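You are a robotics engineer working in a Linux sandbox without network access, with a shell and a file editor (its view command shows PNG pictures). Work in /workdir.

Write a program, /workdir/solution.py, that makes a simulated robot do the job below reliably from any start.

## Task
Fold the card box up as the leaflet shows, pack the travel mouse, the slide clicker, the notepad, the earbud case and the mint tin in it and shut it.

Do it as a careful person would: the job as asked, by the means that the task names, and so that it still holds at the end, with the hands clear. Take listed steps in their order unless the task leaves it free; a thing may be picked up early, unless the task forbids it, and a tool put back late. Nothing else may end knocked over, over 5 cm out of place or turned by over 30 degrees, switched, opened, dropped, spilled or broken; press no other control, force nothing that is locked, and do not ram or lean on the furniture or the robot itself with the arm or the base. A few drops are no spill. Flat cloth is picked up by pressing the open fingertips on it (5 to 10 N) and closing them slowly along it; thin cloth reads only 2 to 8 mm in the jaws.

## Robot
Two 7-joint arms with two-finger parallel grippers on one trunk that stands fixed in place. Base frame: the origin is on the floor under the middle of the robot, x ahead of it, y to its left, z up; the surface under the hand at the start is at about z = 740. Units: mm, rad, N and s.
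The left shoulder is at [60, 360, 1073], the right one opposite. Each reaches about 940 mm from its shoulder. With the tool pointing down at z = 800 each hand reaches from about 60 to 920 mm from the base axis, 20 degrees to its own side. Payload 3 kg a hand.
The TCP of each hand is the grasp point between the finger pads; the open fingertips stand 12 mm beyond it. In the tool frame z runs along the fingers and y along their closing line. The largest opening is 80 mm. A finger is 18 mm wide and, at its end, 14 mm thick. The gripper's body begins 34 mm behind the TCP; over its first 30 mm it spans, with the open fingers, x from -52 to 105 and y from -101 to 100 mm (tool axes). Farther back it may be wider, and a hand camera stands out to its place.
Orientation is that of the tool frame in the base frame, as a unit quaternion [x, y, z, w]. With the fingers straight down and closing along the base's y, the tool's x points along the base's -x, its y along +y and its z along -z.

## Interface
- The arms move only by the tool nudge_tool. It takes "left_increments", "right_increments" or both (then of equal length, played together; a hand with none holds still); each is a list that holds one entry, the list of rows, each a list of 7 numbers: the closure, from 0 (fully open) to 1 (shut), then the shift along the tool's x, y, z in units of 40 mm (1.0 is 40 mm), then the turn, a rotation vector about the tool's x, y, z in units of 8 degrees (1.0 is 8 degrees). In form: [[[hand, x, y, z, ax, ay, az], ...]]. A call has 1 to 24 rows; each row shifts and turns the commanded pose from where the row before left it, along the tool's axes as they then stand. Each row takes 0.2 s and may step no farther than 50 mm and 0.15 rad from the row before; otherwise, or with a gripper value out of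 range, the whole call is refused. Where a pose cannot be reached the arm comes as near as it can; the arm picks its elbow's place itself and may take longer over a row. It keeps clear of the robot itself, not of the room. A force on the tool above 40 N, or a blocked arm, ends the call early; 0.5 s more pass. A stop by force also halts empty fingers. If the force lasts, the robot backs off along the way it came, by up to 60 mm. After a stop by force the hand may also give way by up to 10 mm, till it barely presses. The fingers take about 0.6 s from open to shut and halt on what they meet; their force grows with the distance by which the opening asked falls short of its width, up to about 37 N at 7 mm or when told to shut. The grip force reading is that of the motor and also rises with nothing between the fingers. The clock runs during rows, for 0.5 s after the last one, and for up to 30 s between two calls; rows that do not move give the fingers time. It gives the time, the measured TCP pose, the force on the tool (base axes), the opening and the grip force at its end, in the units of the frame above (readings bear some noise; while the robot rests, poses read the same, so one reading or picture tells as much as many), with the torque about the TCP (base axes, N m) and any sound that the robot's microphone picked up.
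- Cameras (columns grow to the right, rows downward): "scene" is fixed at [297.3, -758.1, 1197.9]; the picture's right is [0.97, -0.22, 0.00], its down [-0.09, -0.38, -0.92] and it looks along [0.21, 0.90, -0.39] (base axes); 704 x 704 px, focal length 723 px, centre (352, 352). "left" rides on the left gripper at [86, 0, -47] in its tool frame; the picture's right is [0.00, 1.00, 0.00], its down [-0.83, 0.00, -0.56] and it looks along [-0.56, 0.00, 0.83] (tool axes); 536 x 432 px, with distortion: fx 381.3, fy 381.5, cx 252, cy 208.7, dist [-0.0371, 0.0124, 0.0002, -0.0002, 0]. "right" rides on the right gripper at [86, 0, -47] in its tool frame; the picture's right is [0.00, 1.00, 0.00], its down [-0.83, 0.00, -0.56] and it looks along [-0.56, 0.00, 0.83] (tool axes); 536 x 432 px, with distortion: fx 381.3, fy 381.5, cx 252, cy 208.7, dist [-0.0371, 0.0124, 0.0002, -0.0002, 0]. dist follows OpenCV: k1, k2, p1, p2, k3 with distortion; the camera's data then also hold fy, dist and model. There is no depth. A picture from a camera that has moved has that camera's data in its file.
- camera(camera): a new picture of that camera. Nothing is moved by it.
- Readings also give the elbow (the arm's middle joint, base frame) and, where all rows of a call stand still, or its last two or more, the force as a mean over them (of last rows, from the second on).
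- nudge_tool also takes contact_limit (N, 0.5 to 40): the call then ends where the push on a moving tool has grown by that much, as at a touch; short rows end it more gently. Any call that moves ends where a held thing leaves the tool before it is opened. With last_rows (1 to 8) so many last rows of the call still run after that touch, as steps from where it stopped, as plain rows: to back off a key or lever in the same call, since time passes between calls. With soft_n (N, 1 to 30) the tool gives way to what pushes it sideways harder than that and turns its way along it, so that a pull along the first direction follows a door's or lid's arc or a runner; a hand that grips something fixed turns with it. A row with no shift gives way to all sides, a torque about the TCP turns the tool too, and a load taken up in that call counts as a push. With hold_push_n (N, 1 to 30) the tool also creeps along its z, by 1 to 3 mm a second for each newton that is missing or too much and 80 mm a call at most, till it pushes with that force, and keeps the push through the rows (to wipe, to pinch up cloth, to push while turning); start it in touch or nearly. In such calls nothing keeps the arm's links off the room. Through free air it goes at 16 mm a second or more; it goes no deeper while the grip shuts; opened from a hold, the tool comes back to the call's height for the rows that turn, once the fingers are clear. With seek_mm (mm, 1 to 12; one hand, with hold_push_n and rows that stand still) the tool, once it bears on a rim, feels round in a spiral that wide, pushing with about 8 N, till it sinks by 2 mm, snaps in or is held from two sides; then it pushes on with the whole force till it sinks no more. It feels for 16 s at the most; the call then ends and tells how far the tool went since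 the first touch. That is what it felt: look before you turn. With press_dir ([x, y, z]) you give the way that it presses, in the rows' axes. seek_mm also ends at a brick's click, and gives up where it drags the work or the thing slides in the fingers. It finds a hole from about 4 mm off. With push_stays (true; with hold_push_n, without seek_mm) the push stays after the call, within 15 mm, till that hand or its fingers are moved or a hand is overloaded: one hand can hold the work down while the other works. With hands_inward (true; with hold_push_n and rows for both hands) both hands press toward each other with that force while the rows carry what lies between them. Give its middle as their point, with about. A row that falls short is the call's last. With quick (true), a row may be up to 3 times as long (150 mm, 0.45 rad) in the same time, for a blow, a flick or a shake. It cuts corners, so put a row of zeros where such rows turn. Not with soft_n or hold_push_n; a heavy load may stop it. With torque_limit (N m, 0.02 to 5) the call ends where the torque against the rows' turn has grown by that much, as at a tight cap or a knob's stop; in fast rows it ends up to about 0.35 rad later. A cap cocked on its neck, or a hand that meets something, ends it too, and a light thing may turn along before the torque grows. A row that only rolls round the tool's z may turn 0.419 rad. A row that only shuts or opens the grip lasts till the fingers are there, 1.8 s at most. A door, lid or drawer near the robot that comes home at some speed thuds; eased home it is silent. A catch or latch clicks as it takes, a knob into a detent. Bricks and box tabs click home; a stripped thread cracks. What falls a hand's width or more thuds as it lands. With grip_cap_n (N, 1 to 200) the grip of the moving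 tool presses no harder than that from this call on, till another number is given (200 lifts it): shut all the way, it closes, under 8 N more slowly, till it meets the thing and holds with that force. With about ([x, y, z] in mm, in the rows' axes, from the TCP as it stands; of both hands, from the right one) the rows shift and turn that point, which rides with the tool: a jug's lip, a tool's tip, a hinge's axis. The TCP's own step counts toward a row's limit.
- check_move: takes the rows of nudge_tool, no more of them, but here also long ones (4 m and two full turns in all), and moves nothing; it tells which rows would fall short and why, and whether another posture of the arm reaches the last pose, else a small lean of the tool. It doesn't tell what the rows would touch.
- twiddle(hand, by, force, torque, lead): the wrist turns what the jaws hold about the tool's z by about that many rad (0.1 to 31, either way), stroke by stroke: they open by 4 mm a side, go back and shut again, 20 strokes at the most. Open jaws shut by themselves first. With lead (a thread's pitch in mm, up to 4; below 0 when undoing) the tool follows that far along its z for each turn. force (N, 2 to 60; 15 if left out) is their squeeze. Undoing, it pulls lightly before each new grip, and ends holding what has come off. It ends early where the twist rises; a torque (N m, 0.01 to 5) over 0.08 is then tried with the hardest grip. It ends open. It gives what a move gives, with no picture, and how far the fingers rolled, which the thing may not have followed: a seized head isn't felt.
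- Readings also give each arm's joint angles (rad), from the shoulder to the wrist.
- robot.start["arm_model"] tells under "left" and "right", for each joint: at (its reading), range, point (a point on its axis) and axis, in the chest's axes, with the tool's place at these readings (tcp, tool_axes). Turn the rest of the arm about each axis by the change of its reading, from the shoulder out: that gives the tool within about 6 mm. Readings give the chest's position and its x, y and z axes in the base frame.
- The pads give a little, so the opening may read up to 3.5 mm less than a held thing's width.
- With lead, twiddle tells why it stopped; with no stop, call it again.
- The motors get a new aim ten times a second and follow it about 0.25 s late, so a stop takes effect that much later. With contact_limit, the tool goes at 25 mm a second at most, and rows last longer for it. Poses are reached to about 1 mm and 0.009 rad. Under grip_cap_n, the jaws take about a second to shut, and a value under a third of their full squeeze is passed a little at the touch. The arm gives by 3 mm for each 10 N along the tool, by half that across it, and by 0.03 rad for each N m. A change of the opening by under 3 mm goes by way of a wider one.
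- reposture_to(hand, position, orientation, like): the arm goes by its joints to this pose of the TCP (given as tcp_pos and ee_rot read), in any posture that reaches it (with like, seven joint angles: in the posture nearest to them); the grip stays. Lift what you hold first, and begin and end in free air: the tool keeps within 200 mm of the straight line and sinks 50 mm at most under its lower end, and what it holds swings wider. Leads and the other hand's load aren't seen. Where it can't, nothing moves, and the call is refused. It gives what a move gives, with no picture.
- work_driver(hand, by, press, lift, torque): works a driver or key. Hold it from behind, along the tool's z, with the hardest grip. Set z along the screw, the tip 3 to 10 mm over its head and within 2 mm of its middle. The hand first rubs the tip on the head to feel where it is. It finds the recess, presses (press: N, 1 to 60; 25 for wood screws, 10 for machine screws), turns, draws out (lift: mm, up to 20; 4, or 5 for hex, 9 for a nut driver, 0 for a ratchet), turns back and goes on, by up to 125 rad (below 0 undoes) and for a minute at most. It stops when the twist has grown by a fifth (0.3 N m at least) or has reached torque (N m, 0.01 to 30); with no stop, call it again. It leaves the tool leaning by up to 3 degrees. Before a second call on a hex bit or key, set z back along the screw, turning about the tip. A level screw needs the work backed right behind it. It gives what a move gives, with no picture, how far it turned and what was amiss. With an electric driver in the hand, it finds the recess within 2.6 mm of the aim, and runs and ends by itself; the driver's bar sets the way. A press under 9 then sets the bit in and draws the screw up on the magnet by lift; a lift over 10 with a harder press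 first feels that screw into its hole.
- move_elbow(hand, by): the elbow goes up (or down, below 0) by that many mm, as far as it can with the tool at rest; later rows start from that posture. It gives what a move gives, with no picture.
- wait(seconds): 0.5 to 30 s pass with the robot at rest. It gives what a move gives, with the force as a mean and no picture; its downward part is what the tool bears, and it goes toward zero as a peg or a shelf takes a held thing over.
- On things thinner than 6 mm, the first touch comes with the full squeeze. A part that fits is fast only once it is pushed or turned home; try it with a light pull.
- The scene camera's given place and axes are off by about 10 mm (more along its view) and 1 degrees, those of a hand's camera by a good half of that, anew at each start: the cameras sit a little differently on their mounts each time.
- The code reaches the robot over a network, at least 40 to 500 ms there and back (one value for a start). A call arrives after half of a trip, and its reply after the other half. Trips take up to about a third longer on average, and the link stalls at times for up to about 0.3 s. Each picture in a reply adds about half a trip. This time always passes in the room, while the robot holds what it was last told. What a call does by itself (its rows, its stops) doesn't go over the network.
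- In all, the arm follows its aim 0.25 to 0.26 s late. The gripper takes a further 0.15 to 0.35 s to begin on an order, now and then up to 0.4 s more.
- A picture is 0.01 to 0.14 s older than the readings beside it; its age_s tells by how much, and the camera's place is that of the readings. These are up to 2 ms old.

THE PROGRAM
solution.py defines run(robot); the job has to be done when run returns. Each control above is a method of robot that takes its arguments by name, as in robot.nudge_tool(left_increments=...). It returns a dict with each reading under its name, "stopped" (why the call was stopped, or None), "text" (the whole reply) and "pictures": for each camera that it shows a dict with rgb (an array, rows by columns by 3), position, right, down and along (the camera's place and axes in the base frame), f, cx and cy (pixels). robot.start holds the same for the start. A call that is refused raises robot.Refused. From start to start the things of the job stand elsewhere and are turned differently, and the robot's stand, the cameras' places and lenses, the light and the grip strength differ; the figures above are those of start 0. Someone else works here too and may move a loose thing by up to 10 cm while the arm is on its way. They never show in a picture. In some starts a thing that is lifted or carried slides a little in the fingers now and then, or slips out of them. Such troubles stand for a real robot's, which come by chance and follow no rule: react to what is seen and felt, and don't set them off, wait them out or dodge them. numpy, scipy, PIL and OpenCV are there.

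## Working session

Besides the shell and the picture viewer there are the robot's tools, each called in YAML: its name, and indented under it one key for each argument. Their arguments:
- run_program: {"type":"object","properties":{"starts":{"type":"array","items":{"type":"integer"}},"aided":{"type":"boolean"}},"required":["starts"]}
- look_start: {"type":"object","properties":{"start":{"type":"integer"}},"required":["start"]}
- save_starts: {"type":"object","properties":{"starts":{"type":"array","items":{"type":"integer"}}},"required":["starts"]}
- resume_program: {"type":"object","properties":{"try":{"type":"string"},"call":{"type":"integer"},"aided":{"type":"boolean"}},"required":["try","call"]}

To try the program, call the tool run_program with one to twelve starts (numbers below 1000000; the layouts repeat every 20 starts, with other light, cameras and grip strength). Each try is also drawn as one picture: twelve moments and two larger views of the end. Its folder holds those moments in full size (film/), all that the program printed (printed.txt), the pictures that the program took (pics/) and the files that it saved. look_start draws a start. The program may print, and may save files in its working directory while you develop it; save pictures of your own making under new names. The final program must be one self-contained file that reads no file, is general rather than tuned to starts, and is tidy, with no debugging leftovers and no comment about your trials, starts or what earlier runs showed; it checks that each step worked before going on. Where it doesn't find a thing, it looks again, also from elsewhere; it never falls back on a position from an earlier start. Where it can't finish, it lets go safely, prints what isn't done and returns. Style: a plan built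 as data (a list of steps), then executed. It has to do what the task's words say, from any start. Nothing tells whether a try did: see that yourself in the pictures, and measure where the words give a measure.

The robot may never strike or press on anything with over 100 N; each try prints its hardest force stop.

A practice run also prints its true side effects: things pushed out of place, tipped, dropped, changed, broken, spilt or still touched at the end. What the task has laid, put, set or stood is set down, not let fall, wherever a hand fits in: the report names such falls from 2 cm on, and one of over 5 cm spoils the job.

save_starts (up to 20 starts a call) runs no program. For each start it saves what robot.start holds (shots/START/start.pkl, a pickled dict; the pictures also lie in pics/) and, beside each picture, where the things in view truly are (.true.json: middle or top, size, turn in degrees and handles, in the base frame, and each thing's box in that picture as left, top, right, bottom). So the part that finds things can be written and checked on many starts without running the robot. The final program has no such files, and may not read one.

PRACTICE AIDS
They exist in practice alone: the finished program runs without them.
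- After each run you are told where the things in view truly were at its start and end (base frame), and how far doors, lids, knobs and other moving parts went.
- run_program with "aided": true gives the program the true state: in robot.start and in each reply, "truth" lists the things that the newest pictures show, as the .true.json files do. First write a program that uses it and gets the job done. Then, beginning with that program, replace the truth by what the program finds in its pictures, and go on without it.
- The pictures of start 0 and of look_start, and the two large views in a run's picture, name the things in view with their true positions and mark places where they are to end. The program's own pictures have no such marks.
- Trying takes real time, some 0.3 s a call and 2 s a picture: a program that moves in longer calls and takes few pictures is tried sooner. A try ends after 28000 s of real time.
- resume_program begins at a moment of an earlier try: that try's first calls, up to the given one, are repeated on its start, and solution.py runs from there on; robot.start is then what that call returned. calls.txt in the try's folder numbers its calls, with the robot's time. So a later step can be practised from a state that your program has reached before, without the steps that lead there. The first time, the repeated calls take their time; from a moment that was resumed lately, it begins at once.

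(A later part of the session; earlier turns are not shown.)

```bash
cd /workdir; cat src/d_fold.py
```

```text
# ---------------------------------------------------------------- moving the box

def fingertips(job, arm, Y, height):
    """The pose with both open fingertips at that height over the box's middle line."""
    return job.box.frame.pose(vec(0, Y, height + TIP), downward(-90 * arm.sign), OPEN)


@contextmanager
def held_down(job, arm, first_pose, Y, height=CARD, force=13):
    """Take an arm to its first pose, while the other holds the box down with its open fingertips."""
    holder = job.other(arm)
    for hand in (job.left, job.right):
        hand.travel(first_pose if hand is arm else fingertips(job, holder, Y, height + 25), LOW)
    pin(job, holder, Y, height, force)
    yield
    holder.shift(UP * 45)


def pin(job, arm, Y, height=CARD, force=24):
    """Bring the open fingertips down on the card."""
    arm.go(fingertips(job, arm, Y, height + 3))
    arm.go(fingertips(job, arm, Y, height - force / 3.3 - 1.5), step=2.5, rest=2)
    if arm.force[2] < 4:
        raise Hitch('the fingertips have not met the card')
    arm.press(force - 2, 6)


def carry(job, station, *arms):
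    """Move the box along the table with the hands that hold it."""
    grasps = {arm: job.box.frame.local_pose(arm.aim) for arm in arms}
    start, ways = job.box.state[:3].copy(), {arm: [] for arm in arms}
    for share in (0.05, 0.2, 0.5, 0.8, 0.95, 1):
        job.box.state[:3] = start + (station - start) * share
        for arm, grasp in grasps.items():
            ways[arm].append(job.box.frame.pose(*grasp))
    job.rig.play(ways, step=12, turn=3, rest=1)


def tip(job, arm, axis, pivot, *angles):
    """Tip the box, which this hand holds level, about a line; returns the frame of the tipped box."""
    grasp = job.box.frame.local_pose(arm.aim)
    frames = [job.box.frame.tipped(axis, pivot, angle) for angle in angles]
    arm.go(*(frame.pose(*grasp) for frame in frames), step=15, turn=4, rest=1)
    return frames[-1]


def hold_wall(job, arm, name):
    """Pinch a standing wall from above."""
    place, heading, height = {'near side': ((-96.5, -55), 90, 41), 'far side': ((96.5, 25), -90, 41),
                              'front wall': ((0, -78.5), 0, 38)}[name]
    pose = job.box.frame.pose(vec(*place, height), downward(heading), 40)
    arm.travel(pose._replace(p=pose.p + UP * 45))
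    arm.go(pose, step=15)
    arm.grip(0, grip_cap_n=20 if name == 'front wall' else 200)
    if not 1.2 < arm.gap < 13:
        raise Hitch(f'the {name} is not between the fingers')


def let_go(arm, gap=40.0):
    arm.grip(gap, grip_cap_n=200)
    arm.shift(-arm.aim.R[:, 2] * 45)


def bring(job, station, wall):
    """Move the box to a station, unless it is there, with the right hand on one of its walls."""
    if abs(job.box.state[0] - station[0]) > 12 or not job.is_at(station, 20):
        job.park(job.left)
        hold_wall(job, job.right, wall)
        carry(job, station, job.right)
        let_go(job.right)
        job.see_box()


def slide_blank(job):
    """Draw the flat blank square to the table's edge, till its near side overhangs it; it lags behind the fingertips."""
    spots = {job.left: 215, job.right: -110}

    def on_card(arm, height):
        return job.box.frame.pose(vec(0, spots[arm], height + EDGE_TIP), downward(-90 * arm.sign) @ rot(EY, DRAG_LEAN), 0)

    for _ in range(8):
        job.see_box()
        if job.is_at(job.station(112, 200), 4):
            return
        for arm in spots:
            arm.travel(on_card(arm, 25))
        job.rig.play({arm: [on_card(arm, 10)] for arm in spots})
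        job.rig.play({arm: [on_card(arm, 0)] for arm in spots}, step=2.5, rest=3)
        for arm in spots:
            arm.press(16, 8)
        if job.blank_views:
            gauge_table(job, np.mean([arm.pos[2] for arm in spots]) - EDGE_TIP - CARD + 0.3)
        x, y, yaw = job.box.state[:3]
        aside = job.station(112, 214)
        with suppress(Hitch):
            if y < aside[1] and not job.is_at(aside, 15):
                carry(job, vec(x - 8, aside[1], yaw), *spots)
                carry(job, aside, *spots)
            carry(job, job.station(112, 200), *spots)
        job.rig.play({arm: [Pose(arm.aim.p + UP * 40, arm.aim.R)] for arm in spots})
    raise Hitch('the blank does not follow the fingertips')


def gauge_table(job, height):
    """Take the table's height as felt, and fit the cameras' mounts again."""
    job.table = height
    for shape in (job.box, *job.things.values(), *job.rolls):
        shape.state[3] = height
    job.edge.origin[2] = job.leaflet.origin[2] = height
    blank = Box(0, 0, height)
    blank.state[:3] = job.blank_place
    blank.fit(job.blank_views, np.r_[20, 20, 5, 0, np.zeros(len(FOLD))], (6, 4, 3), calibrate=True)
    job.blank_views = []


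# ---------------------------------------------------------------- flaps

HANDLES = {                     # where a flap's crease is worked, and the side to which the camera is turned
    'near side': (vec(-96.5, -60), -EY), 'far side': (vec(96.5, 10), EY),
    'front wall': (vec(0, -81.5), -EX), 'inner wall': (vec(15, -137.4), -EX),
    'near wing': (vec(-92.5, 215), EY), 'far wing': (vec(92.5, 215), EY), 'lid flap': (vec(0, 283), -EX),
}


class Crease:
    """Poses at a flap, by their place out from its crease and up, and by the hand's lean toward the box."""

    def __init__(self, frame, name):
        self.frame, self.name = frame, name
        self.hinge, self.camera_side = HANDLES[name]
        self.out, self.length = PANELS[name].out, PANELS[name].length

    def at(self, out, up, lean, gap=None):
        R = rot(np.cross(self.out, UP), lean) @ tool(-UP, self.camera_side)
        return self.frame.pose(self.hinge + self.out * out + UP * up, R, gap)

    def on(self, radius, angle, push=0):
        """The jaws round the flap, that far from the crease, with the flap at that angle."""
        return self.at(radius * cosd(angle), CARD / 2 + radius * sind(angle) - push, angle - 90)

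    def ledge(self, out, up, lean, gap):
        """The top of the outer finger's pad at this place."""
        return self.at(out - cosd(lean) * gap / 2 + 6 * sind(lean), up - sind(lean) * gap / 2 - 6 * cosd(lean), lean, gap)

    def hook(self, arm, low, high, lean, gap):
        """Bring the top of the outer pad under the flap's edge, and lift it."""
        beside, under = self.length + 14, self.length - 9
        arm.travel(self.ledge(beside, low + 60, lean * (self.name != 'near wing'), gap), LOW)
        arm.go(self.ledge(beside, low, lean, gap), step=15)
        arm.go(self.ledge(under, low, lean, gap), self.ledge(under, high, lean, gap), step=8)

    def clasp(self, arm):
        arm.grip(0, grip_cap_n=200)
        if not 1.2 < arm.gap < 6:
            raise Hitch(f'the {self.name} is not between the fingers')

    def seat(self, arm):
        """Lower the held flap till its crease bears on the table; returns the height of the TCP over the crease."""
        if not arm.shift(-UP * 45, step=5, contact_limit=7):
            raise Hitch(f'the {self.name} has not come down on the table')
        return self.frame.local(arm.pos)[2] - CARD / 2


def stand_flap(job, arm, name, lean, station=None):
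    """Set down the flap that the hand holds, turn it upright, take the box to a station, and let go."""
    crease = Crease(job.box.frame, name)
    radius = crease.seat(arm) / cosd(lean)
    offset = (crease.frame.local(arm.pos) - crease.hinge) @ crease.out + radius * sind(lean)
    job.box.state[:2] += (crease.frame.axes @ crease.out)[:2] * offset
    crease.frame = job.box.frame
    arm.go(*(crease.on(radius, angle, 3) for angle in np.linspace(90 + lean, 94, 4)), rest=6)
    arm.go(crease.on(radius, 90, -1))
    if station is not None:
        carry(job, station, arm)
    let_go(arm, 50)
    job.box[name] = 50
    job.box.state[:2] -= (job.box.frame.axes @ crease.out)[:2] * 10


def lift_near_side(job):
    """Take the near side by its edge, where it overhangs the table, and stand it up."""
    slide_blank(job)
    job.park(job.left)
    crease = Crease(job.box.frame, 'near side')
    crease.hook(job.right, -2.5, 36, -17, OPEN)
    crease.clasp(job.right)
    stand_flap(job, job.right, 'near side', -17, job.station(108, 200, 400) - EX * 10)


def lift_far_side(job):
    """Tip the box over the table's edge by its near side, so that the left hand gets under the far side."""
    job.park(job.left)
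    hold_wall(job, job.right, 'near side')
    carry(job, job.station(62, 200), job.right)
    tip(job, job.right, EY, vec(-62, 0), -4, -8, -11.5)
    crease = Crease(job.box.frame, 'far side')
    crease.hook(job.left, 26, 36, -17, 60)
    job.right.grip(70)
    crease.clasp(job.left)
    job.right.go(Pose(job.right.aim.p + vec(0, -60, 50), job.box.frame.axes @ downward(90)))
    job.park(job.right)
    stand_flap(job, job.left, 'far side', -17, job.station(118, 200))


def make_room(job, name):
    """Swing the left elbow aside before the hand goes to the near wing, if that is close to the shoulder."""
    if name == 'near wing' and job.box.state[0] < 510:
        job.left.reposture(job.left.aim, swung=True)


def set_square(job, name, side, held_at):
    """Push a raised flap past its place with the shut fingertips, till it stands square by itself."""
    arm, panel = getattr(job, side), PANELS[name]
    hinge, radius = panel.crease + EY * 40 * arm.sign * (panel.parent == 'floor'), panel.length - 12

    def corner(out, up):
        return job.box.frame.pose(hinge + panel.out * (out + 14) + UP * (up + TIP), downward(-90 * arm.sign), 0)

    def against(angle):
        return corner(radius * cosd(angle) + CARD / 2 * sind(angle), CARD / 2 * (1 - cosd(angle)) + radius * sind(angle))

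    top = 160 + 4 * min(job.hitches, 2)
    outside = panel.length * max(cosd(job.box[name]), 0) + 11
    make_room(job, name)
    with held_down(job, arm, corner(outside, 75), *held_at):
        arm.go(corner(outside, 28), step=15)
        arm.go(*map(against, np.linspace(100, top, 8)), step=8)
        job.rig.wait(6)
        arm.go(*map(against, np.linspace(top, 100, 6)[1:]), corner(14, 38), corner(14, 80), step=12)
    job.box[name] = 87


def turn_ear(job, name, side, held_at):
    """Pinch an ear and turn it inward past its place, so that it stays there."""
    arm, (sx, sy) = getattr(job, side), np.sign(PANELS[name].crease[:2])
    bring(job, job.station(116, 200, 432 if arm is job.left and sx < 0 else 398), 'near side')

    def held(angle, flip, gap=None, height=38):
        along = vec(-sx * sind(angle), sy * cosd(angle))
        return job.box.frame.pose(vec(sx * 97.5, sy * 79.8, height) + along * 43, tool(-UP, along * flip), gap)

    flip = min((1, -1), key=lambda flip: abs(arm.twist(held(75, flip))))
    start = job.box[name]
    with held_down(job, arm, held(start, flip, 40, 80), *held_at):
        arm.go(held(start, flip), step=15)
        arm.grip(0, grip_cap_n=200)
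        if not 1.2 < arm.gap < 6:
            raise Hitch(f'the {name} is not between the fingers')
        arm.go(*(held(angle, flip) for angle in np.linspace(start, 151, 21)[1:]))
        job.rig.wait(3)
        arm.go(*(held(angle, flip) for angle in np.linspace(151, 88, 9)[1:]), rest=1)
        let_go(arm, 30)
    job.box[name] = 85


# ---------------------------------------------------------------- the front

def inner_crease(wall, inner):
    """Where the inner wall's crease is, out from the front crease and up, with both walls at these angles."""
    top = (wall + inner) / 2
    return np.array([49.9 * cosd(wall) + 6 * cosd(top), CARD / 2 + 49.9 * sind(wall) + 6 * sind(top)])


def lift_front(job):
    """Tip the box by its far side, take the inner wall by its edge and raise the front with it."""
    left, right = job.left, job.right
    job.park(left)
    job.see_things()
    job.park(right)
    hold_wall(job, left, 'far side')
    carry(job, job.station(141, 285), left)
    crease = Crease(tip(job, left, EY, vec(-130, 0), -6, -12, -17), 'inner wall')
    crease.hook(right, -10, 6, -25, 74)
    left.grip(60)
    crease.clasp(right)
    left.shift(UP * 45)
    job.park(left)
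    crease.frame = job.box.frame
    right.go(crease.at(0, 50, 0), step=8, turn=4, rest=1)
    radius = crease.seat(right) - 3
    carry(job, job.station(122, 155), right)
    job.box['wall top'], job.box['inner wall'] = 22, 66
    left.travel(fingertips(job, left, 240, 30))
    pin(job, left, 240)
    crease = Crease(job.box.frame, 'front wall')
    crease.hinge = crease.hinge + EX * crease.frame.local(right.pos)[0]

    def held(wall, inner, push=0):
        out, up = inner_crease(wall, inner) + radius * np.array([cosd(inner), sind(inner)])
        return crease.at(out, up - push, inner - 90)

    right.go(*(held(wall, 90 + max(wall - 20, 0) / 2, 2) for wall in (10, 20, 30, 40, 50, 60, 70, 80, 88, 96)), rest=14)
    right.go(*(held(*angles) for angles in ((80, 120), (70, 112), (60, 104), (52, 96))), rest=1)
    let_go(right, 30)
    left.shift(UP * 45)
    job.box['front wall'], job.box['wall top'], job.box['inner wall'] = 50, 11, 33


def roll_front(job):
    """Roll the inner wall over the front ears and down into the box, and press its tabs home."""
    left, right = job.left, job.right
    left.travel(fingertips(job, left, 240, 30))
    pin(job, left, 240)
    crease = Crease(job.box.frame, 'front wall')

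    def rolling(wall, inner, lean, gap=None, off=0, lift=0):
        """The inner fingertip on the inner wall's back; with no gap given, the outer one at the front wall."""
        off += CARD / 2 + max(0, 14 * sind(180 + lean - inner))
        reach = 24 if job.hitches and inner < 160 else 32          # a wall that is bent already hangs lower
        touch = inner_crease(wall, inner) + np.array([[cosd(inner), sind(inner)], [sind(inner), -cosd(inner)]]) @ (reach, off)
        gap = gap or (2.5 - touch[0]) / cosd(lean)
        out, up = touch + np.array([[cosd(lean), -sind(lean)], [sind(lean), cosd(lean)]]) @ (gap / 2, TIP)
        return crease.at(out, up + lift, lean, gap)

    right.travel(rolling(50, 95, -10, 62, 14, 45), LOW)
    right.go(rolling(50, 95, -10, 62, 14), step=15)
    right.go(*(rolling(*angles, 62) for angles in ((50, 102, -10), (61, 115, -15), (72, 135, -20), (82, 155, -25), (85, 168, -25))),
             step=10, rest=1)
    for inner, lean in ((180, -25), (200, -22), (220, -15), (238, -8), (254, 0)):
        right.go(rolling(90, inner, lean), step=5, rest=2)
    right.go(rolling(90, 270, 0)._replace(gap=0), step=5, rest=3)
    for _ in range(4):
        if right.gap > 11:
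            job.rig.wait(2)
    if not 6 < right.gap < 12:
        raise Hitch('the inner wall has not turned down')
    right.grip(0, rest=1, grip_cap_n=10)
    job.rig.sounds.clear()
    for _ in range(12):                         # the creases give way slowly under a steady push
        clicked = any('click' in sound for sound in job.rig.sounds)
        right.press(35, 34)
        job.rig.wait(6)
        if clicked:
            break
    right.shift(UP * 8, step=4)
    right.grip(36, grip_cap_n=200)
    right.shift(UP * 70)
    left.shift(UP * 45)
    for name in ('front wall', 'wall top', 'inner wall', 'near side', 'far side', 'near front ear', 'far front ear'):
        job.box[name] = 90


# ---------------------------------------------------------------- the lid

def pitch(job, station, angle):
    """Take the box to a station by its front wall and tip its lid up; returns the hand's level pose."""
    job.park(job.left)
    hold_wall(job, job.right, 'front wall')
    carry(job, station, job.right)
    level = job.right.aim
    tip(job, job.right, EX, vec(0, -83), angle / 2, angle)
    return level


def lift_lid_flap(job, name):
    """Tip the lid up, take one of its wings or its flap by the edge, and stand it up."""
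    station = job.station(110, 145) if name == 'far wing' else job.station(126, 145, 437 if name == 'lid flap' else 525)
    corners = station * (1, 1, 0) + np.array([(98, -83, 0), (95, 280, 0)]) @ job.edge.axes.T
    station[0] -= max(job.leaflet.local(corners)[:, 0].max() + 12, 0)
    level = pitch(job, station, 8 if name == 'lid flap' else 11)
    make_room(job, name)
    crease = Crease(job.box.frame, name)
    crease.hook(job.left, 25, 34, -20, OPEN)
    job.right.go(level, turn=4, rest=1)
    job.right.grip(70, grip_cap_n=200)
    crease.clasp(job.left)
    job.right.shift(UP * 45)
    stand_flap(job, job.left, name, -20)


def slanted(job, Y, height, tilt):
    """The open fingertips at this place, pointing toward +Y by `tilt`, with the camera on top."""
    along = vec(0, sind(tilt), -cosd(tilt))
    return job.box.frame.pose(vec(0, Y, height) - TIP * along, tool(along, np.sign(tilt) * EY), OPEN)


def behind_lid(job, wall, lid, distance, tilt=60):
    """The open fingertips on the lid's outside, that far from its crease, with the back wall and the lid at these angles."""
    along, inward = vec(0, cosd(wall + lid), sind(wall + lid)), vec(0, -sind(wall + lid), cosd(wall + lid))
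    touch = vec(0, 81.3 + 49.2 * cosd(wall), CARD / 2 + 49.2 * sind(wall)) + along * distance - inward * CARD / 2
    upper = vec(0, -cosd(tilt), sind(tilt))
    _, Y, height = touch - FINGER * np.tanh(8 * inward @ upper) * upper
    return slanted(job, Y, height, -tilt)


def lift_back(job):
    """Get under the lid and raise it with the back wall, so that both stay half up."""
    left, right = job.left, job.right
    level = pitch(job, job.station(max(112, 400 - job.edge.origin[0]), 145), 13)
    left.travel(slanted(job, 345, 100, -60))
    left.go(*(slanted(job, *place, -60) for place in ((345, 33), (262, 33), (262, 48))), step=15)
    right.go(level, turn=4, rest=1)
    left.go(*(behind_lid(job, 0.86 * a, 0.14 * a, np.interp(a, (25, 60), (140, 128))) for a in range(25, 106, 10)), step=20, rest=1)
    job.rig.wait(10)
    left.go(*(behind_lid(job, a, 0, 128) for a in (85, 70, 55, 40, 32)), step=20, rest=1)
    left.shift(job.box.frame.axes @ vec(0, 70))
    let_go(right, 36)
    job.box['back wall'] = 40


def on_lid(job, slope, roll, push, distance=3):
    """One fingertip, or with no roll both, on the lid near its crease; the lid is `slope` short of level."""
    along, inward = vec(0, -cosd(slope), sind(slope)), vec(0, -sind(slope), -cosd(slope))
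    place = vec(0, 81.3, 50.7 - push) + along * (distance + 47 * sind(roll)) - inward * (TIP + CARD / 2)
    return job.box.frame.pose(place, tool(inward, rot(inward, roll) @ along), OPEN)


def on_flap(job, slope, angle, distance):
    """The upper edge of the fingertips on the lid's flap, that far from its crease, with the flap at that angle."""
    crease, steep = vec(0, 81.3 - 152.5 * cosd(slope), 50.7 + 152.5 * sind(slope)), angle - slope
    touch = crease - distance * vec(0, cosd(steep), sind(steep)) + CARD / 2 * vec(0, -sind(steep), cosd(steep))
    _, Y, height = touch - FINGER * vec(0, cosd(55), sind(55))
    return slanted(job, Y, height, 55)


def swing_lid(job):
    """Swing the lid over till the back wall stands upright; the right hand keeps the box from sliding."""
    left, right = job.left, job.right
    left.travel(slanted(job, 350, 90, -60))
    right.travel(slanted(job, -120, 36, 55), LOW)
    right.go(slanted(job, -88.5, 36, 55), step=10)
    if job.box['lid'] < 25:
        left.go(behind_lid(job, job.box['back wall'] - 10, 0, 135), step=20)
        left.go(*(behind_lid(job, 0.86 * a, 0.14 * a, np.interp(a, (60, 100), (135, 100))) for a in (45, 60, 75, 90, 100)), step=20, rest=2)
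        left.go(*(behind_lid(job, 90, lid, 110 - lid, 50) for lid in (20, 30, 40)), step=15, rest=2)
        left.go(on_lid(job, 45, 0, 0, 65), on_lid(job, 42, 20, 0, 35), step=10)
    else:                                       # its crease is bent already and would give first: push at the crease
        left.go(slanted(job, 190, 42, -60), step=20)
        left.go(*(slanted(job, 84 + 49.2 * cosd(wall), 6 + 49.2 * sind(wall), -60) for wall in (45, 60, 75, 90)), step=10, rest=2)
        left.go(on_lid(job, 45, 0, 0), on_lid(job, 42, 20, 0), step=10)
    left.go(on_lid(job, 38, 40, 0), step=10, rest=2)
    left.go(on_lid(job, 30, 40, 3), on_lid(job, 24, 40, 9), step=4, rest=2)


def shut_lid(job):
    """Swing the lid over, tuck its flap in behind the front wall and press it down."""
    left, right = job.left, job.right
    job.see_box('back wall')
    swing_lid(job)
    right.go(slanted(job, -135, 40, 55), slanted(job, -135, 120, 55), on_flap(job, 22, 0, 42), step=20)
    for slope, angle, distance in ((22, 20, 40), (22, 40, 36), (22, 60, 33), (22, 80, 32), (21, 95, 32), (21, 104, 31), (18, 105, 26), (15, 105, 20), (12.5, 104, 15)):
        job.rig.play({left: [on_lid(job, slope + 2, 40, 9)], right: [on_flap(job, slope, angle, distance)]}, step=6, rest=2)
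    right.shift(job.box.frame.axes @ vec(0, -30), step=8, rest=2)
    right.shift(job.box.frame.axes @ vec(0, -50, 30))
    for slope in (11, 7, 4):
        left.go(on_lid(job, slope, 40, 9), step=5, rest=3)
    job.rig.wait(3)
    left.shift(UP * 16, step=4)
    left.shift(UP * 100, step=20)
    for name in FOLD:
        job.box[name] = 90


def press_shut(job):
    """Press the lid's front edge down, and then the front wall, so that its tabs sit fully in their slots."""
    arm = job.right
    job.park(job.left)
    arm.travel(fingertips(job, arm, -52, 85))
    arm.go(fingertips(job, arm, -52, 53.5 - 2 * job.hitches), step=4, rest=3, contact_limit=15)
    arm.shift(UP * 12, step=4)
    pin(job, arm, -82, 52.5)
    for _ in range(2):
        arm.press(34, 12)
        job.rig.wait(5)
    arm.shift(UP * 16, step=4)
    arm.shift(UP * 60)
    job.rig.wait(10)
```

```bash
cd /workdir; cat src/e_pack.py; cat dev/build.py dev/tail.py; cat /tmp/t2.py; cat dev/vis.py dev/spot_test.py
```

```text
# ---------------------------------------------------------------- packing

GRIP_HEIGHT = 19.5              # of the TCP over what the thing rests on
CARRY_HEIGHT = 84.0             # over the table: the thing just clears the walls
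ROOM = 8.0                      # more clearance than this is no better
INSIDE = np.array([(90, 200, 16), (-90, 200, 16), (-90, -70, 16), (90, -70, 16)])      # within the shut lid's wings and flap


def aloft(job, pose):
    return Pose(vec(*pose.p[:2], job.table + CARRY_HEIGHT), pose.R)


def footprint(solid):
    """Points round the thing, level with the fingers."""
    face = solid.faces(solid.frame.point(1e4 * UP))[0]
    return solid.frame.point(resample(face, 5)[0] * (1, 1, 0) + 16 * UP)


def surroundings(job, name):
    """Points on all that the hand must keep clear of when it handles this thing."""
    points = [footprint(solid) for other, solid in job.things.items() if other != name]
    points += [footprint(roll) + UP * height for roll in job.rolls for height in range(-150, 151, 25)]
    points.append(job.leaflet.point([LEAFLET * (u, v, u) for u, v in product(np.linspace(0, 1, 18), np.linspace(-0.5, 0.5, 24))]))
    for frame, face in zip(job.box.parts(job.box.state)[1:], job.box.faces(job.box.frame.point(25 * UP))[1:]):
        edge = frame.point(resample(face, 6)[0])
        points.append(np.c_[edge[:, :2], np.minimum(edge[:, 2], job.table + 44)])
    return np.concatenate(points)


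def clearance(points, pose, blocks):
    """The least distance from the points to blocks at this pose; below 0 where they overlap."""
    local = Frame(pose.p, pose.R).local(points[np.linalg.norm(points[:, :2] - pose.p[:2], axis=1) < 140])
    beyond = np.abs(local[:, None] - blocks.mean(1)) - (blocks[:, 1] - blocks[:, 0]) / 2
    distances = np.linalg.norm(np.maximum(beyond, 0), axis=2) + np.minimum(beyond.max(2), 0)
    return min(distances.min(initial=np.inf), 2 * ROOM)


def hand_room(arm, points, pose):
    return clearance(points, pose, hand_blocks(pose.gap)) if abs(arm.twist(pose)) < 152 else -np.inf


def thing_room(points, solid, frame):
    """The clearance round the thing if it lay at this frame."""
    x, y, _ = solid.extent / 2 - 0.15 * solid.radii
    return clearance(points, Pose(frame.origin, frame.axes), np.array([((-x, -y, -20), (x, y, 70))]))


def best_grasp(arm, points, solid, frame):
    """The clearance of the best grasp on the thing at this frame, and that grasp."""
    width, length, _ = solid.extent
    options = []
    for heading, along, spare in product(range(90, 450, 90 if width == length else 180), (0, -0.1, 0.1), (20, 10)):
        axes = downward(heading)
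        pose = frame.pose(axes[:, 0] * along * length + UP * GRIP_HEIGHT, axes, min(width + spare, OPEN))
        room = hand_room(arm, points, pose)
        options.append((min(room, ROOM) - 15 * abs(along) + spare / 10 - abs(arm.twist(pose)) / 200, room, pose))
    return max(options, key=lambda option: option[0])[1:]


def draw_clear(job, name):
    """Slide a thing that the jaws cannot get round to a freer place, with the fingertips on its top."""
    arm, solid, points = job.right, job.things[name], surroundings(job, name)
    frame, options = solid.frame, []
    for distance, bearing in product((25, 45, 65, 90, 120), range(0, 360, 20)):
        move = distance * vec(cosd(bearing), sind(bearing))
        path = [Frame(frame.origin + move * share, frame.axes) for share in (0.2, 0.4, 0.6, 0.8, 1)]
        passage = min(thing_room(points, solid, on_way) for on_way in path)
        if passage > -2 and job.edge.local(path[-1].origin)[0] > 50:
            room = best_grasp(arm, points, solid, path[-1])[0]
            options.append((min(room, 1.5 * ROOM) + min(passage, ROOM) - distance / 30, move))
    if not options:
        raise Hitch(f'there is no room round the {name}')
    move = max(options, key=lambda option: option[0])[1]
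    tops = [frame.pose(vec(0, along * solid.extent[1], solid.extent[2] + TIP), downward(heading), 0)
            for along in (0, -0.15, 0.15) for heading in range(0, 360, 15)]
    top = max(tops, key=lambda top: min(hand_room(arm, points, top._replace(p=top.p + move * share)) for share in (0, 0.5, 1)))
    if hand_room(arm, points, top) < 0:
        raise Hitch(f'the hand cannot get at the {name}')
    arm.travel(top._replace(p=top.p + 15 * UP))
    if not arm.shift(-20 * UP, step=2, contact_limit=3):
        raise Hitch(f'the fingertips have not met the {name}')
    arm.press(6, 3)
    arm.shift(move, step=8, rest=1)
    arm.shift(50 * UP)
    solid.state[:2] += move[:2]


def see_thing(job, name, view):
    """Find the thing in this view, at or near the place where it was; tell whether it is there."""
    solid = job.things[name]
    before = solid.state.copy()
    for widely in (False, True):
        if widely and solid.spot([view], [before], 120, job.is_free) < 0.6:
            break
        solid.state[3] = job.table + CARD * job.is_in_box(solid.frame.origin)
        if solid.settle(view) > 0.6:
            return True
        solid.state = before.copy()
    solid.state = before
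    return False


def pick_up(job, name):
    """Hover over the thing, make sure of its place, grip it and lift it; returns the grasp in the thing's frame."""
    arm, solid = job.right, job.things[name]
    for _ in range(6):
        room, grasp = best_grasp(arm, surroundings(job, name), solid, solid.frame)
        if room < 3 - 3 * job.is_in_box(grasp.p):
            draw_clear(job, name)
            continue
        planned = solid.frame
        arm.travel(aloft(job, grasp)._replace(gap=grasp.gap))
        if not see_thing(job, name, job.view(arm)):
            job.see_things(name)
        elif np.abs(planned.local(solid.frame.point(solid.points)) - solid.points).max() < 6:
            break
    else:
        raise Hitch(f'the {name} was not within the grasp')
    hold = planned.local_pose(grasp)
    grasp = solid.frame.pose(*hold[:2], grasp.gap)
    arm.go(grasp._replace(p=grasp.p + 35 * UP), rest=1)
    if arm.go(grasp, step=5, contact_limit=5) and arm.pos[2] > grasp.p[2] + 3:
        raise Hitch(f'the hand has met something on its way to the {name}')
    arm.grip(0, grip_cap_n=20)
    check_grip(job, name)
    arm.go(aloft(job, arm.aim), step=15)
    check_grip(job, name)
    return hold


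def check_grip(job, name):
    if not -7 < job.right.gap - THINGS[name].extent[0] < 3:
        job.things[name].state[:2] = job.right.pos[:2]
        raise Hitch(f'the {name} is not in the jaws')


def best_spot(job, name, hold, place, heading, push):
    """The hand's pose that sets the thing down at or near its place in the box, with the most room to spare."""
    solid, points, options = job.things[name], surroundings(job, name), []
    bounds = np.concatenate([points, job.box.frame.point(resample(INSIDE, 6)[0])])
    for flip, x, y in product((0, 180), range(-9, 10, 3), range(-9, 10, 3)):
        frame = Frame(*job.box.frame.pose(vec(*place, CARD) + (x, y, 0), downward(heading + flip) @ hold.R.T)[:2])
        pose = frame.pose(*hold[:2], solid.extent[0] + 5)
        pushed = Frame(frame.origin + job.box.frame.axes @ vec(*push) * 0.8, frame.axes)
        room = min(hand_room(job.right, points, pose) + 3, thing_room(bounds, solid, frame), thing_room(bounds, solid, pushed), ROOM - 2)
        options.append((room - np.hypot(x, y) / 5 - abs(job.right.twist(pose) - job.right.twist(job.right.aim)) / 200, pose))
    return max(options, key=lambda option: option[0])[1]


def carry_low(job, name, goal):
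    """Take the held thing to a pose at the same height, turning it where there is room; else go over the top."""
    arm, points = job.right, surroundings(job, name)
    start = arm.aim
    h0, h1 = arm.heading(start), arm.heading(goal)
    for window in ((0, 0.8), (0.35, 0.8), (0.6, 0.8)):
        way = [Pose(start.p + (goal.p - start.p) * u, downward(np.interp(u, window, (h0, h1)))) for u in np.linspace(0, 1, 21)[1:]]
        rooms = [clearance(points, pose, hand_blocks(arm.gap)) for pose in (start, *way)]
        if min(rooms) >= min(rooms[0] - 1, ROOM):
            arm.go(*way)
            return
    arm.travel(goal)


def lower(arm, pose):
    """Lower the held thing till it bears; tell whether the hand came down to about this pose."""
    if not arm.go(Pose(pose.p + 18 * UP, pose.R), step=6, contact_limit=5):
        arm.go(Pose(pose.p - 4 * UP, pose.R), step=3, contact_limit=3)
    return arm.pos[2] < pose.p[2] + 14


def leave(arm, gap):
    arm.grip(gap, rest=1, grip_cap_n=200)
    arm.shift(65 * UP, step=15)


def look_into_box(job):
    view = job.see_box(arm=job.right)
    return [name for name in job.things if job.is_in_box(job.things[name].frame.origin) and see_thing(job, name, view)]


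def push_along(job, name, goal):
    """Push a thing over the floor of the box to this place, with the fingertips."""
    arm, solid, frame = job.right, job.things[name], job.box.frame
    start = frame.local(solid.frame.origin)
    axis = np.argmax(np.abs(goal - start[:2]))
    way = np.eye(3)[axis] * np.sign(goal[axis] - start[axis])
    behind = start + way * (np.min((frame.local(footprint(solid)) - start) @ way) - FINGER) + UP * GRIP_HEIGHT
    points = surroundings(job, name)
    poses = [frame.pose(behind - 6 * way + aside * np.cross(UP, way), downward(90 * axis), 6) for aside in (0, -4, 4, -8, 8)]
    pose = max(poses, key=lambda pose: min(hand_room(arm, points, pose), 4))
    arm.travel(pose._replace(p=pose.p + 45 * UP))
    if arm.go(pose, step=5, contact_limit=4):
        raise Hitch(f'the fingertips do not fit in beside the {name}')
    arm.shift(frame.axes @ way * (6 + abs(goal[axis] - start[axis])), step=4, contact_limit=6)
    arm.shift(-4 * frame.axes @ way)
    arm.shift(65 * UP, step=15)
    solid.state[:2] = frame.point(start + way * abs(goal[axis] - start[axis]))[:2]


def pack(job, name, place, heading, push=(0, 0)):
    """Set a thing down at a place in the box, with the hand at that heading, and push it on to make room for the next."""
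    arm = job.right
    job.park(job.left)
    hold = pick_up(job, name)
    solid = job.things[name]
    origin = solid.frame.pose(*hold[:2], solid.extent[0] + 10)
    pose = best_spot(job, name, hold, place, heading, push)
    carry_low(job, name, aloft(job, pose))
    check_grip(job, name)
    if not lower(arm, pose):
        arm.go(aloft(job, pose), step=15)
        carry_low(job, name, aloft(job, origin))
        lower(arm, origin)
        leave(arm, origin.gap)
        raise Hitch(f'the {name} does not go down into its place')
    check_grip(job, name)
    leave(arm, pose.gap)
    turned = pose.R @ hold.R.T
    solid.state[:] = *(pose.p - turned @ hold.p)[:2], np.degrees(np.arctan2(turned[1, 0], turned[0, 0])), job.table + CARD
    if name not in look_into_box(job):
        raise Hitch(f'the {name} is not seen in the box')
    if np.abs(job.box.frame.local(solid.frame.origin)[:2] - place).max() > 14:
        raise Hitch(f'the {name} is not in its place')
    if any(push):
        push_along(job, name, np.add(place, push))
        if name not in look_into_box(job):
            raise Hitch(f'the {name} is not seen in the box')
    X, Y, _ = job.box.frame.local(footprint(solid)).T
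    if np.abs(X).max() > INSIDE[0, 0] or Y.min() < INSIDE[2, 1]:
        raise Hitch(f'the {name} lies in the way of the lid')
    job.packed.append(name)
"""build.py [final] [from=RUN:STEP,RUN:STEP] [last=N] [trace=1,2] [retry=1] [extra=file]"""
import sys,glob,pickle,base64,re,os
src=''.join(open(f).read() for f in sorted(glob.glob('/workdir/src/*.py')))
a=dict(x.split('=') if '=' in x else (x,1) for x in sys.argv[1:]); cfg={}
if 'final' not in a:
    if 'from' in a:
        cfg['moments']=[]
        for item in a['from'].split(','):
            r,k=item.split(':'); d='/workdir/runs/'+r
            if not os.path.isdir(d): d=sorted(glob.glob(d+'*'))[-1]
            st=pickle.load(open(d+'/states.pkl','rb'))[int(k)]
            t=float(re.search(r'^%s .* call %d t=(\d+)'%(k,st['call']),open(d+'/dev.txt').read(),re.M).group(1))
            cfg['moments'].append(dict(state=base64.b64encode(pickle.dumps(st)).decode(),first=int(k),call=st['call'],t=t)); print('resume',d.split('/')[-1],'call',st['call'],'t',t)
    for k in ('last','retry','below','first','more','fault'):
        if k in a: cfg[k]=int(a[k])
    for k in ('trace','skip'):
        if k in a: cfg[k]=[int(x) for x in a[k].split(',')]
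    src+='\nCFG=%r\n'%cfg+open('/workdir/dev/tail.py').read()
    if 'extra' in a: src+=open(a['extra']).read()
compile(src,'solution.py','exec'); open('/workdir/solution.py','w').write(src)


# ======== DEV
import pickle, base64, time, traceback
np.set_printoptions(precision=1, suppress=True, linewidth=220)
_print=print
def print(*a,**k):
    with open('dev.txt','a') as f: _print(*a,file=f,**k)
TN={n:'card box '+n.replace('near','left').replace('far','right').replace('wing','lid wing') for n in FOLD}
AB={n:''.join(w[0] for w in n.split()).replace('fw','FW' if n=='front wall' else 'fw') for n in FOLD}
def _dump(o):
    if isinstance(o,(Lens,Frame,Shape)): return ('@',type(o).__name__,_dump(o.__dict__))
    if isinstance(o,dict): return {k:_dump(v) for k,v in o.items()}
    if type(o) is list: return [_dump(v) for v in o]
    return o
def _load(o):
    if type(o) is tuple and len(o)==3 and isinstance(o[0],str) and o[0]=='@':
        x=object.__new__(globals()[o[1]]); x.__dict__.update(_load(o[2])); return x
    if isinstance(o,dict): return {k:_load(v) for k,v in o.items()}
    if type(o) is list: return [_load(v) for v in o]
    return o
class D: A={}; T={}; n=CFG.get('call',0); shots=[]; states={}; step=-1; job=None; line=''; k=0; fits=[]; hit=[]
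def _note(r):
    for t in r.get('truth') or []: D.T[t['name']]=t
def _state(job): return pickle.loads(pickle.dumps(dict(job=_dump({k:v for k,v in job.__dict__.items() if k not in ('rig','left','right','blank_views')}),aims=[tuple(a.aim) for a in (job.left,job.right)],call=D.n,T=dict(D.T))))
def angles(changed=False):
    A={n:D.T[t]['now'] for n,t in TN.items() if t in D.T}; old=D.A; D.A={n:a if abs(a-old.get(n,0))>1.5 else old.get(n,0) for n,a in A.items()}
    return ' '.join('%s%.0f'%(AB[n],a) for n,a in A.items() if abs(a-old.get(n,0)*changed)>1.5)
def where(): 
    f=[x for x in traceback.extract_stack() if x.name not in ('_call','call','play','go','shift','grip','where','travel','press','_fit','fit_box')]
    return '%s:%d'%(f[-1].name,f[-1].lineno)
def tr(tag=''):
    job=D.job; b=D.T.get('card box'); F=job.box.frame; f=lambda v:','.join('%.0f'%x for x in v)
    if D.step>=22 and b:
        w,l,lf=(D.T[TN[n]]['now'] for n in ('back wall','lid','lid flap')); u=lambda a:np.array([cosd(a),sind(a)])
        c=np.array([81.3,1.5])+49.2*u(w)+152.5*u(w+l); tag+=' s%.0f crease(%s) tip(%s)'%(180-w-l,f(c),f(c+41*u(w+l+lf)))
    print('    .',D.n,tag,*(['box',f([*F.local(np.array(b['centre'])),b['yaw']-job.box.state[2],b['tilt']])] if b else []),angles(True),*['%s(%s F%s g%.0f)'%(a.side[0].upper(),f(F.local(a.pos)),f(F.axes.T@a.force),a.gap) for a in (job.left,job.right) if a.pos[2]<job.table+200])
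_call0=Rig.call
def _call(s,control,**k):
    D.n+=1
    try: r=_call0(s,control,**k)
    except Hitch as e: print('   !',D.n,where(),str(e)[:150]); raise
    _note(r); t=r['text']
    if control!='camera': open('log.txt','a').write('%d %d %.0f %s %s | %s | %s\n'%(D.step,D.n,s.last['t'],control[:6],where(),*(' '.join([str(a.pos.round().tolist()),str(a.reading('joint angles').round(1).tolist()),'F'+str(a.force.round().tolist()),'g%.1f'%a.gap]).replace('.0,',',').replace('.0]',']').replace(', ',',') for a in (s.left,s.right))))
    x=re.findall(r'out of reach.*?(\(row.*)',t)+re.findall('heard: .*',t)
    if (r['stopped'] and not ('contact_limit' in k and 'changed by' in r['stopped'])) or x: print('   !',D.n,where(),(r['stopped'] or '')[11:75],*[y[:90] for y in x])
    if D.step in CFG.get('trace',()) and control=='nudge_tool' and min(a.pos[2] for a in (s.left,s.right) if a.side+'_increments' in k)<D.job.table+CFG.get('below',110): tr(where())
    if D.n==CFG.get('fault'): raise Hitch('injected')
    return r
Rig.call=_call
_view0=Job.view
def _view(s,arm):
    v=_view0(s,arm); pic=dict(v.camera); pic['png']=cv2.imencode('.png',pic.pop('rgb'))[1]
    D.shots.append(dict(tag='%d/%d %s'%(D.step,D.n,arm.side[0]),side=arm.side,pic=pic,hands=[(a.pos,a.ori,a.gap) for a in (arm,s.other(arm))],truth=dict(D.T),state=_state(s)['job'])); return v
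Job.view=_view
_sfit0=Shape.fit
def _sfit(s,*a,**k):
    f=_sfit0(s,*a,**k)
    if isinstance(s,Box): D.fit=f; D.fits.append(f.share)
    return f
Shape.fit=_sfit
_fit0=Job.fit_box
def _fit(s,view,panel=None):
    before=s.box.state.copy(); D.fits=[]; ok=_fit0(s,view,panel); b=D.T.get('card box'); st=s.box.state; sh=[f for f in D.fits]
    err=st[:3]-[*b['centre'][:2],b['yaw']] if b else np.zeros(3); n=panel
    print('  see#%d'%(len(D.shots)-1),'' if ok else 'FAILED',*['%.2f'%x for x in sh],'moved',(st[:3]-before[:3]).round().astype(int),*(['ERR',err] if np.abs(err).max()>2 else []),*(['%s=%.0f'%(AB[n],s.box[n]),'(%.0f)'%D.T[TN[n]]['now'] if TN[n] in D.T else ''] if n else []),'|',angles(True)); return ok
Job.fit_box=_fit
_st0=see_thing
def see_thing(job,name,view):
    s=job.things[name]; b=s.state.copy(); ok=_st0(job,name,view); t=D.T.get(name); inb=job.is_in_box(s.frame.origin)
    if not ok or name not in job.packed or t and np.abs(s.state[:2]-t['centre'][:2]).max()>3:
        print('  thing#%d'%(len(D.shots)-1),name,'' if ok else 'FAILED','%.2f'%D.share,'moved',(s.state-b)[:3],*(['err',s.state[:2]-t['centre'][:2],'tilt',t['tilt'],'z',t['centre'][2]] if t else []),*(['in box',job.box.frame.local(s.frame.origin)[:2]] if inb else []))
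    return ok
_se0=Solid.settle
def _se(s,*a,**k): D.share=_se0(s,*a,**k); return D.share
Solid.settle=_se
_dc0=draw_clear
def draw_clear(job,name):
    b=job.things[name].state.copy(); _dc0(job,name); print('  drawn clear',name,(job.things[name].state-b)[:2])
_at0=attempt
class Done(BaseException): pass
def attempt(job,step):
    k=PLAN.index(step); D.step=k
    if not job.hitches: D.states[k]=_state(job)
    if k>CFG.get('last',99): raise Done
    print(k,step.title,'call',D.n,'t=%.0f'%job.rig.last['t'],*(['box',job.box.state[:3].round().astype(int)] if job.box else []))
    try: _at0(job,step)
    except Hitch as e:
        D.hit.append(k); print('HITCH',D.n,[(f.name,f.lineno) for f in traceback.extract_tb(e.__traceback__)][2:5]); job.box and tr()
        if not CFG.get('retry',1): print(e); raise Done
        raise
    except Exception: _print('BUG',traceback.format_exc()[-700:]); raise Done
    if k==0: print('  table %.1f edge %.1f'%(job.table,job.edge.origin[0]),job.edge.axes[1,0].round(3),'leaf',job.leaflet.origin[:2],'rolls',len(job.rolls),'fit %.2f'%D.fit.share,'things err',max([np.abs(s.state[:2]-D.T[n]['centre'][:2]).max().round(1) for n,s in job.things.items() if n in D.T]+[0]))
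def run(robot):
    job=D.job=Job(robot); _note(robot.start); t0=time.time()
    if CFG.get('moments'):
        m=min(CFG['moments'],key=lambda m:abs(m['t']-robot.start['t'])); CFG.update({**m,'first':CFG.get('first',m['first'])}); D.n=m['call']
        if 'more' in CFG: CFG['last']=CFG['first']+CFG['more']
        st=pickle.loads(base64.b64decode(CFG['state'])); job.__dict__.update(_load(st['job'])); D.T={**st['T'],**D.T}
        job.left.aim,job.right.aim=(Pose(*a) for a in st['aims'])
    try:
        if 'extra' in globals(): extra(job)
        else:
            undone=execute(job,CFG.get('first',0)); clear_hands(job); print('UNDONE',[s.title for s in undone[:1]]); D.line='UNDONE %s'%[s.title for s in undone[:1]]
    except Done: pass
    except Exception: _print(traceback.format_exc()[-700:])
    print('end t=%.0f real %.0f table %.1f'%(job.rig.last['t'],time.time()-t0,job.table),angles())
    _print(D.line,'step',D.step,'hitches',D.hit)
    pickle.dump(D.shots,open('shots.pkl','wb')); pickle.dump(D.states,open('states.pkl','wb'))
import sys; sys.path.insert(0,'/workdir/dev')
from vis import *
for run,idx in (('079_start15',(1,4,5,6,7)),('075_start15',(1,2)),('070_start2',(48,)),('070_start12',(49,))):
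    S=shots(run)
    for i in idx:
        s=S[i]; job=object.__new__(Job); job.__dict__.update(s['job']); job.box.state[:3]=true_box(s).state[:3]+(3,-3,1)
        for n in FOLD: job.box[n]=90
        ok=job.fit_box(s['v'],'lid'); b=true_box(s)
        print('%s %d %s fit %s true %s err %s'%(run,i,ok,[round(job.box[n]) for n in ('back wall','lid','lid flap')],[round(b[n]) for n in ('back wall','lid','lid flap')],(job.box.state[:3]-b.state[:3]).round()))
import sys,glob,time,pickle; sys.path.insert(0,'/workdir/dev')
import sheet as sh
exec(''.join(open(f).read() for f in sorted(glob.glob('/workdir/src/*.py'))))
CFG={}; exec(open('/workdir/dev/tail.py').read().split('class D:')[0])
print=_print
def shots(run):
    S=sh.load(sorted(glob.glob('/workdir/runs/%s*'%run))[-1]+'/shots.pkl')
    for s in S:
        s['job']=_load(s['state']); ln=s['job']['lenses'][s['side']]
        s['v']=View(s['pic'],ln,*(Pose(*h) for h in s['hands']))
    return S
def true_box(s):
    T=s['truth']; b=Box(*T['card box']['centre'][:2],740); b.state[2]=T['card box']['yaw']
    for n,t in TN.items():
        if t in T: b[n]=T[t]['now']
    return b
def draw(v,shapes,reach=3,gain=1.3):
    im=np.clip(v.camera['rgb']*gain*(0.6+0.4*v.free[...,None]),0,255).astype(np.uint8)
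    for s in shapes:
        _,_,uv,_=s.rim(v); _,_,e,n,ok=s.match(v,reach)
        for p,q,k,m in zip(uv,e,ok,n):
            cv2.circle(im,tuple(int(round(a)) for a in p),0,(0,255,0) if k and abs((p-q)@m)<2 else (255,0,0),-1)
    return im
import sys; sys.path.insert(0,'dev')
from vis import *
import pickle
from vis import _load
np.set_printoptions(precision=1,suppress=True,linewidth=200)
def mkjob(run,k):
    st=pickle.load(open(glob.glob('runs/%s/states.pkl'%run)[0],'rb'))[k]
    class R: start={'%s_%s'%(s,n):v for s,a in zip(('left','right'),st['aims']) for n,v in (('tcp_pos',a[0]),('ee_rot',Rotation.from_matrix(a[1]).as_quat()),('finger_gap',80))}
    job=Job(R); job.__dict__.update(_load(st['job'])); return job
if __name__=='__main__':
  for run in ('070_start2','070_start12','070_start19'):
    for k in range(17,22):
        job=mkjob(run,k); name,place,heading,*push=PLAN[k].arguments; push=push[0] if push else (0,0)
        solid=job.things[name]; room,grasp=best_grasp(job.right,surroundings(job,name),solid,solid.frame); hold=solid.frame.local_pose(grasp)
        pose=best_spot(job,name,hold,place,heading,push); lp=job.box.frame.local_pose(pose); pts=surroundings(job,name)
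        turned=pose.R@hold.R.T; c=job.box.frame.local(pose.p-turned@hold.p)
        print(run,name,'grasp room %.1f'%room,'hold',hold.p[:2],'tcp',lp.p[:2],'cam',lp.R[:2,0],'centre',c[:2],'hand %.1f'%hand_room(job.right,pts,pose),'thing %.1f'%thing_room(pts,solid,Frame(pose.p-turned@hold.p,turned)))
```

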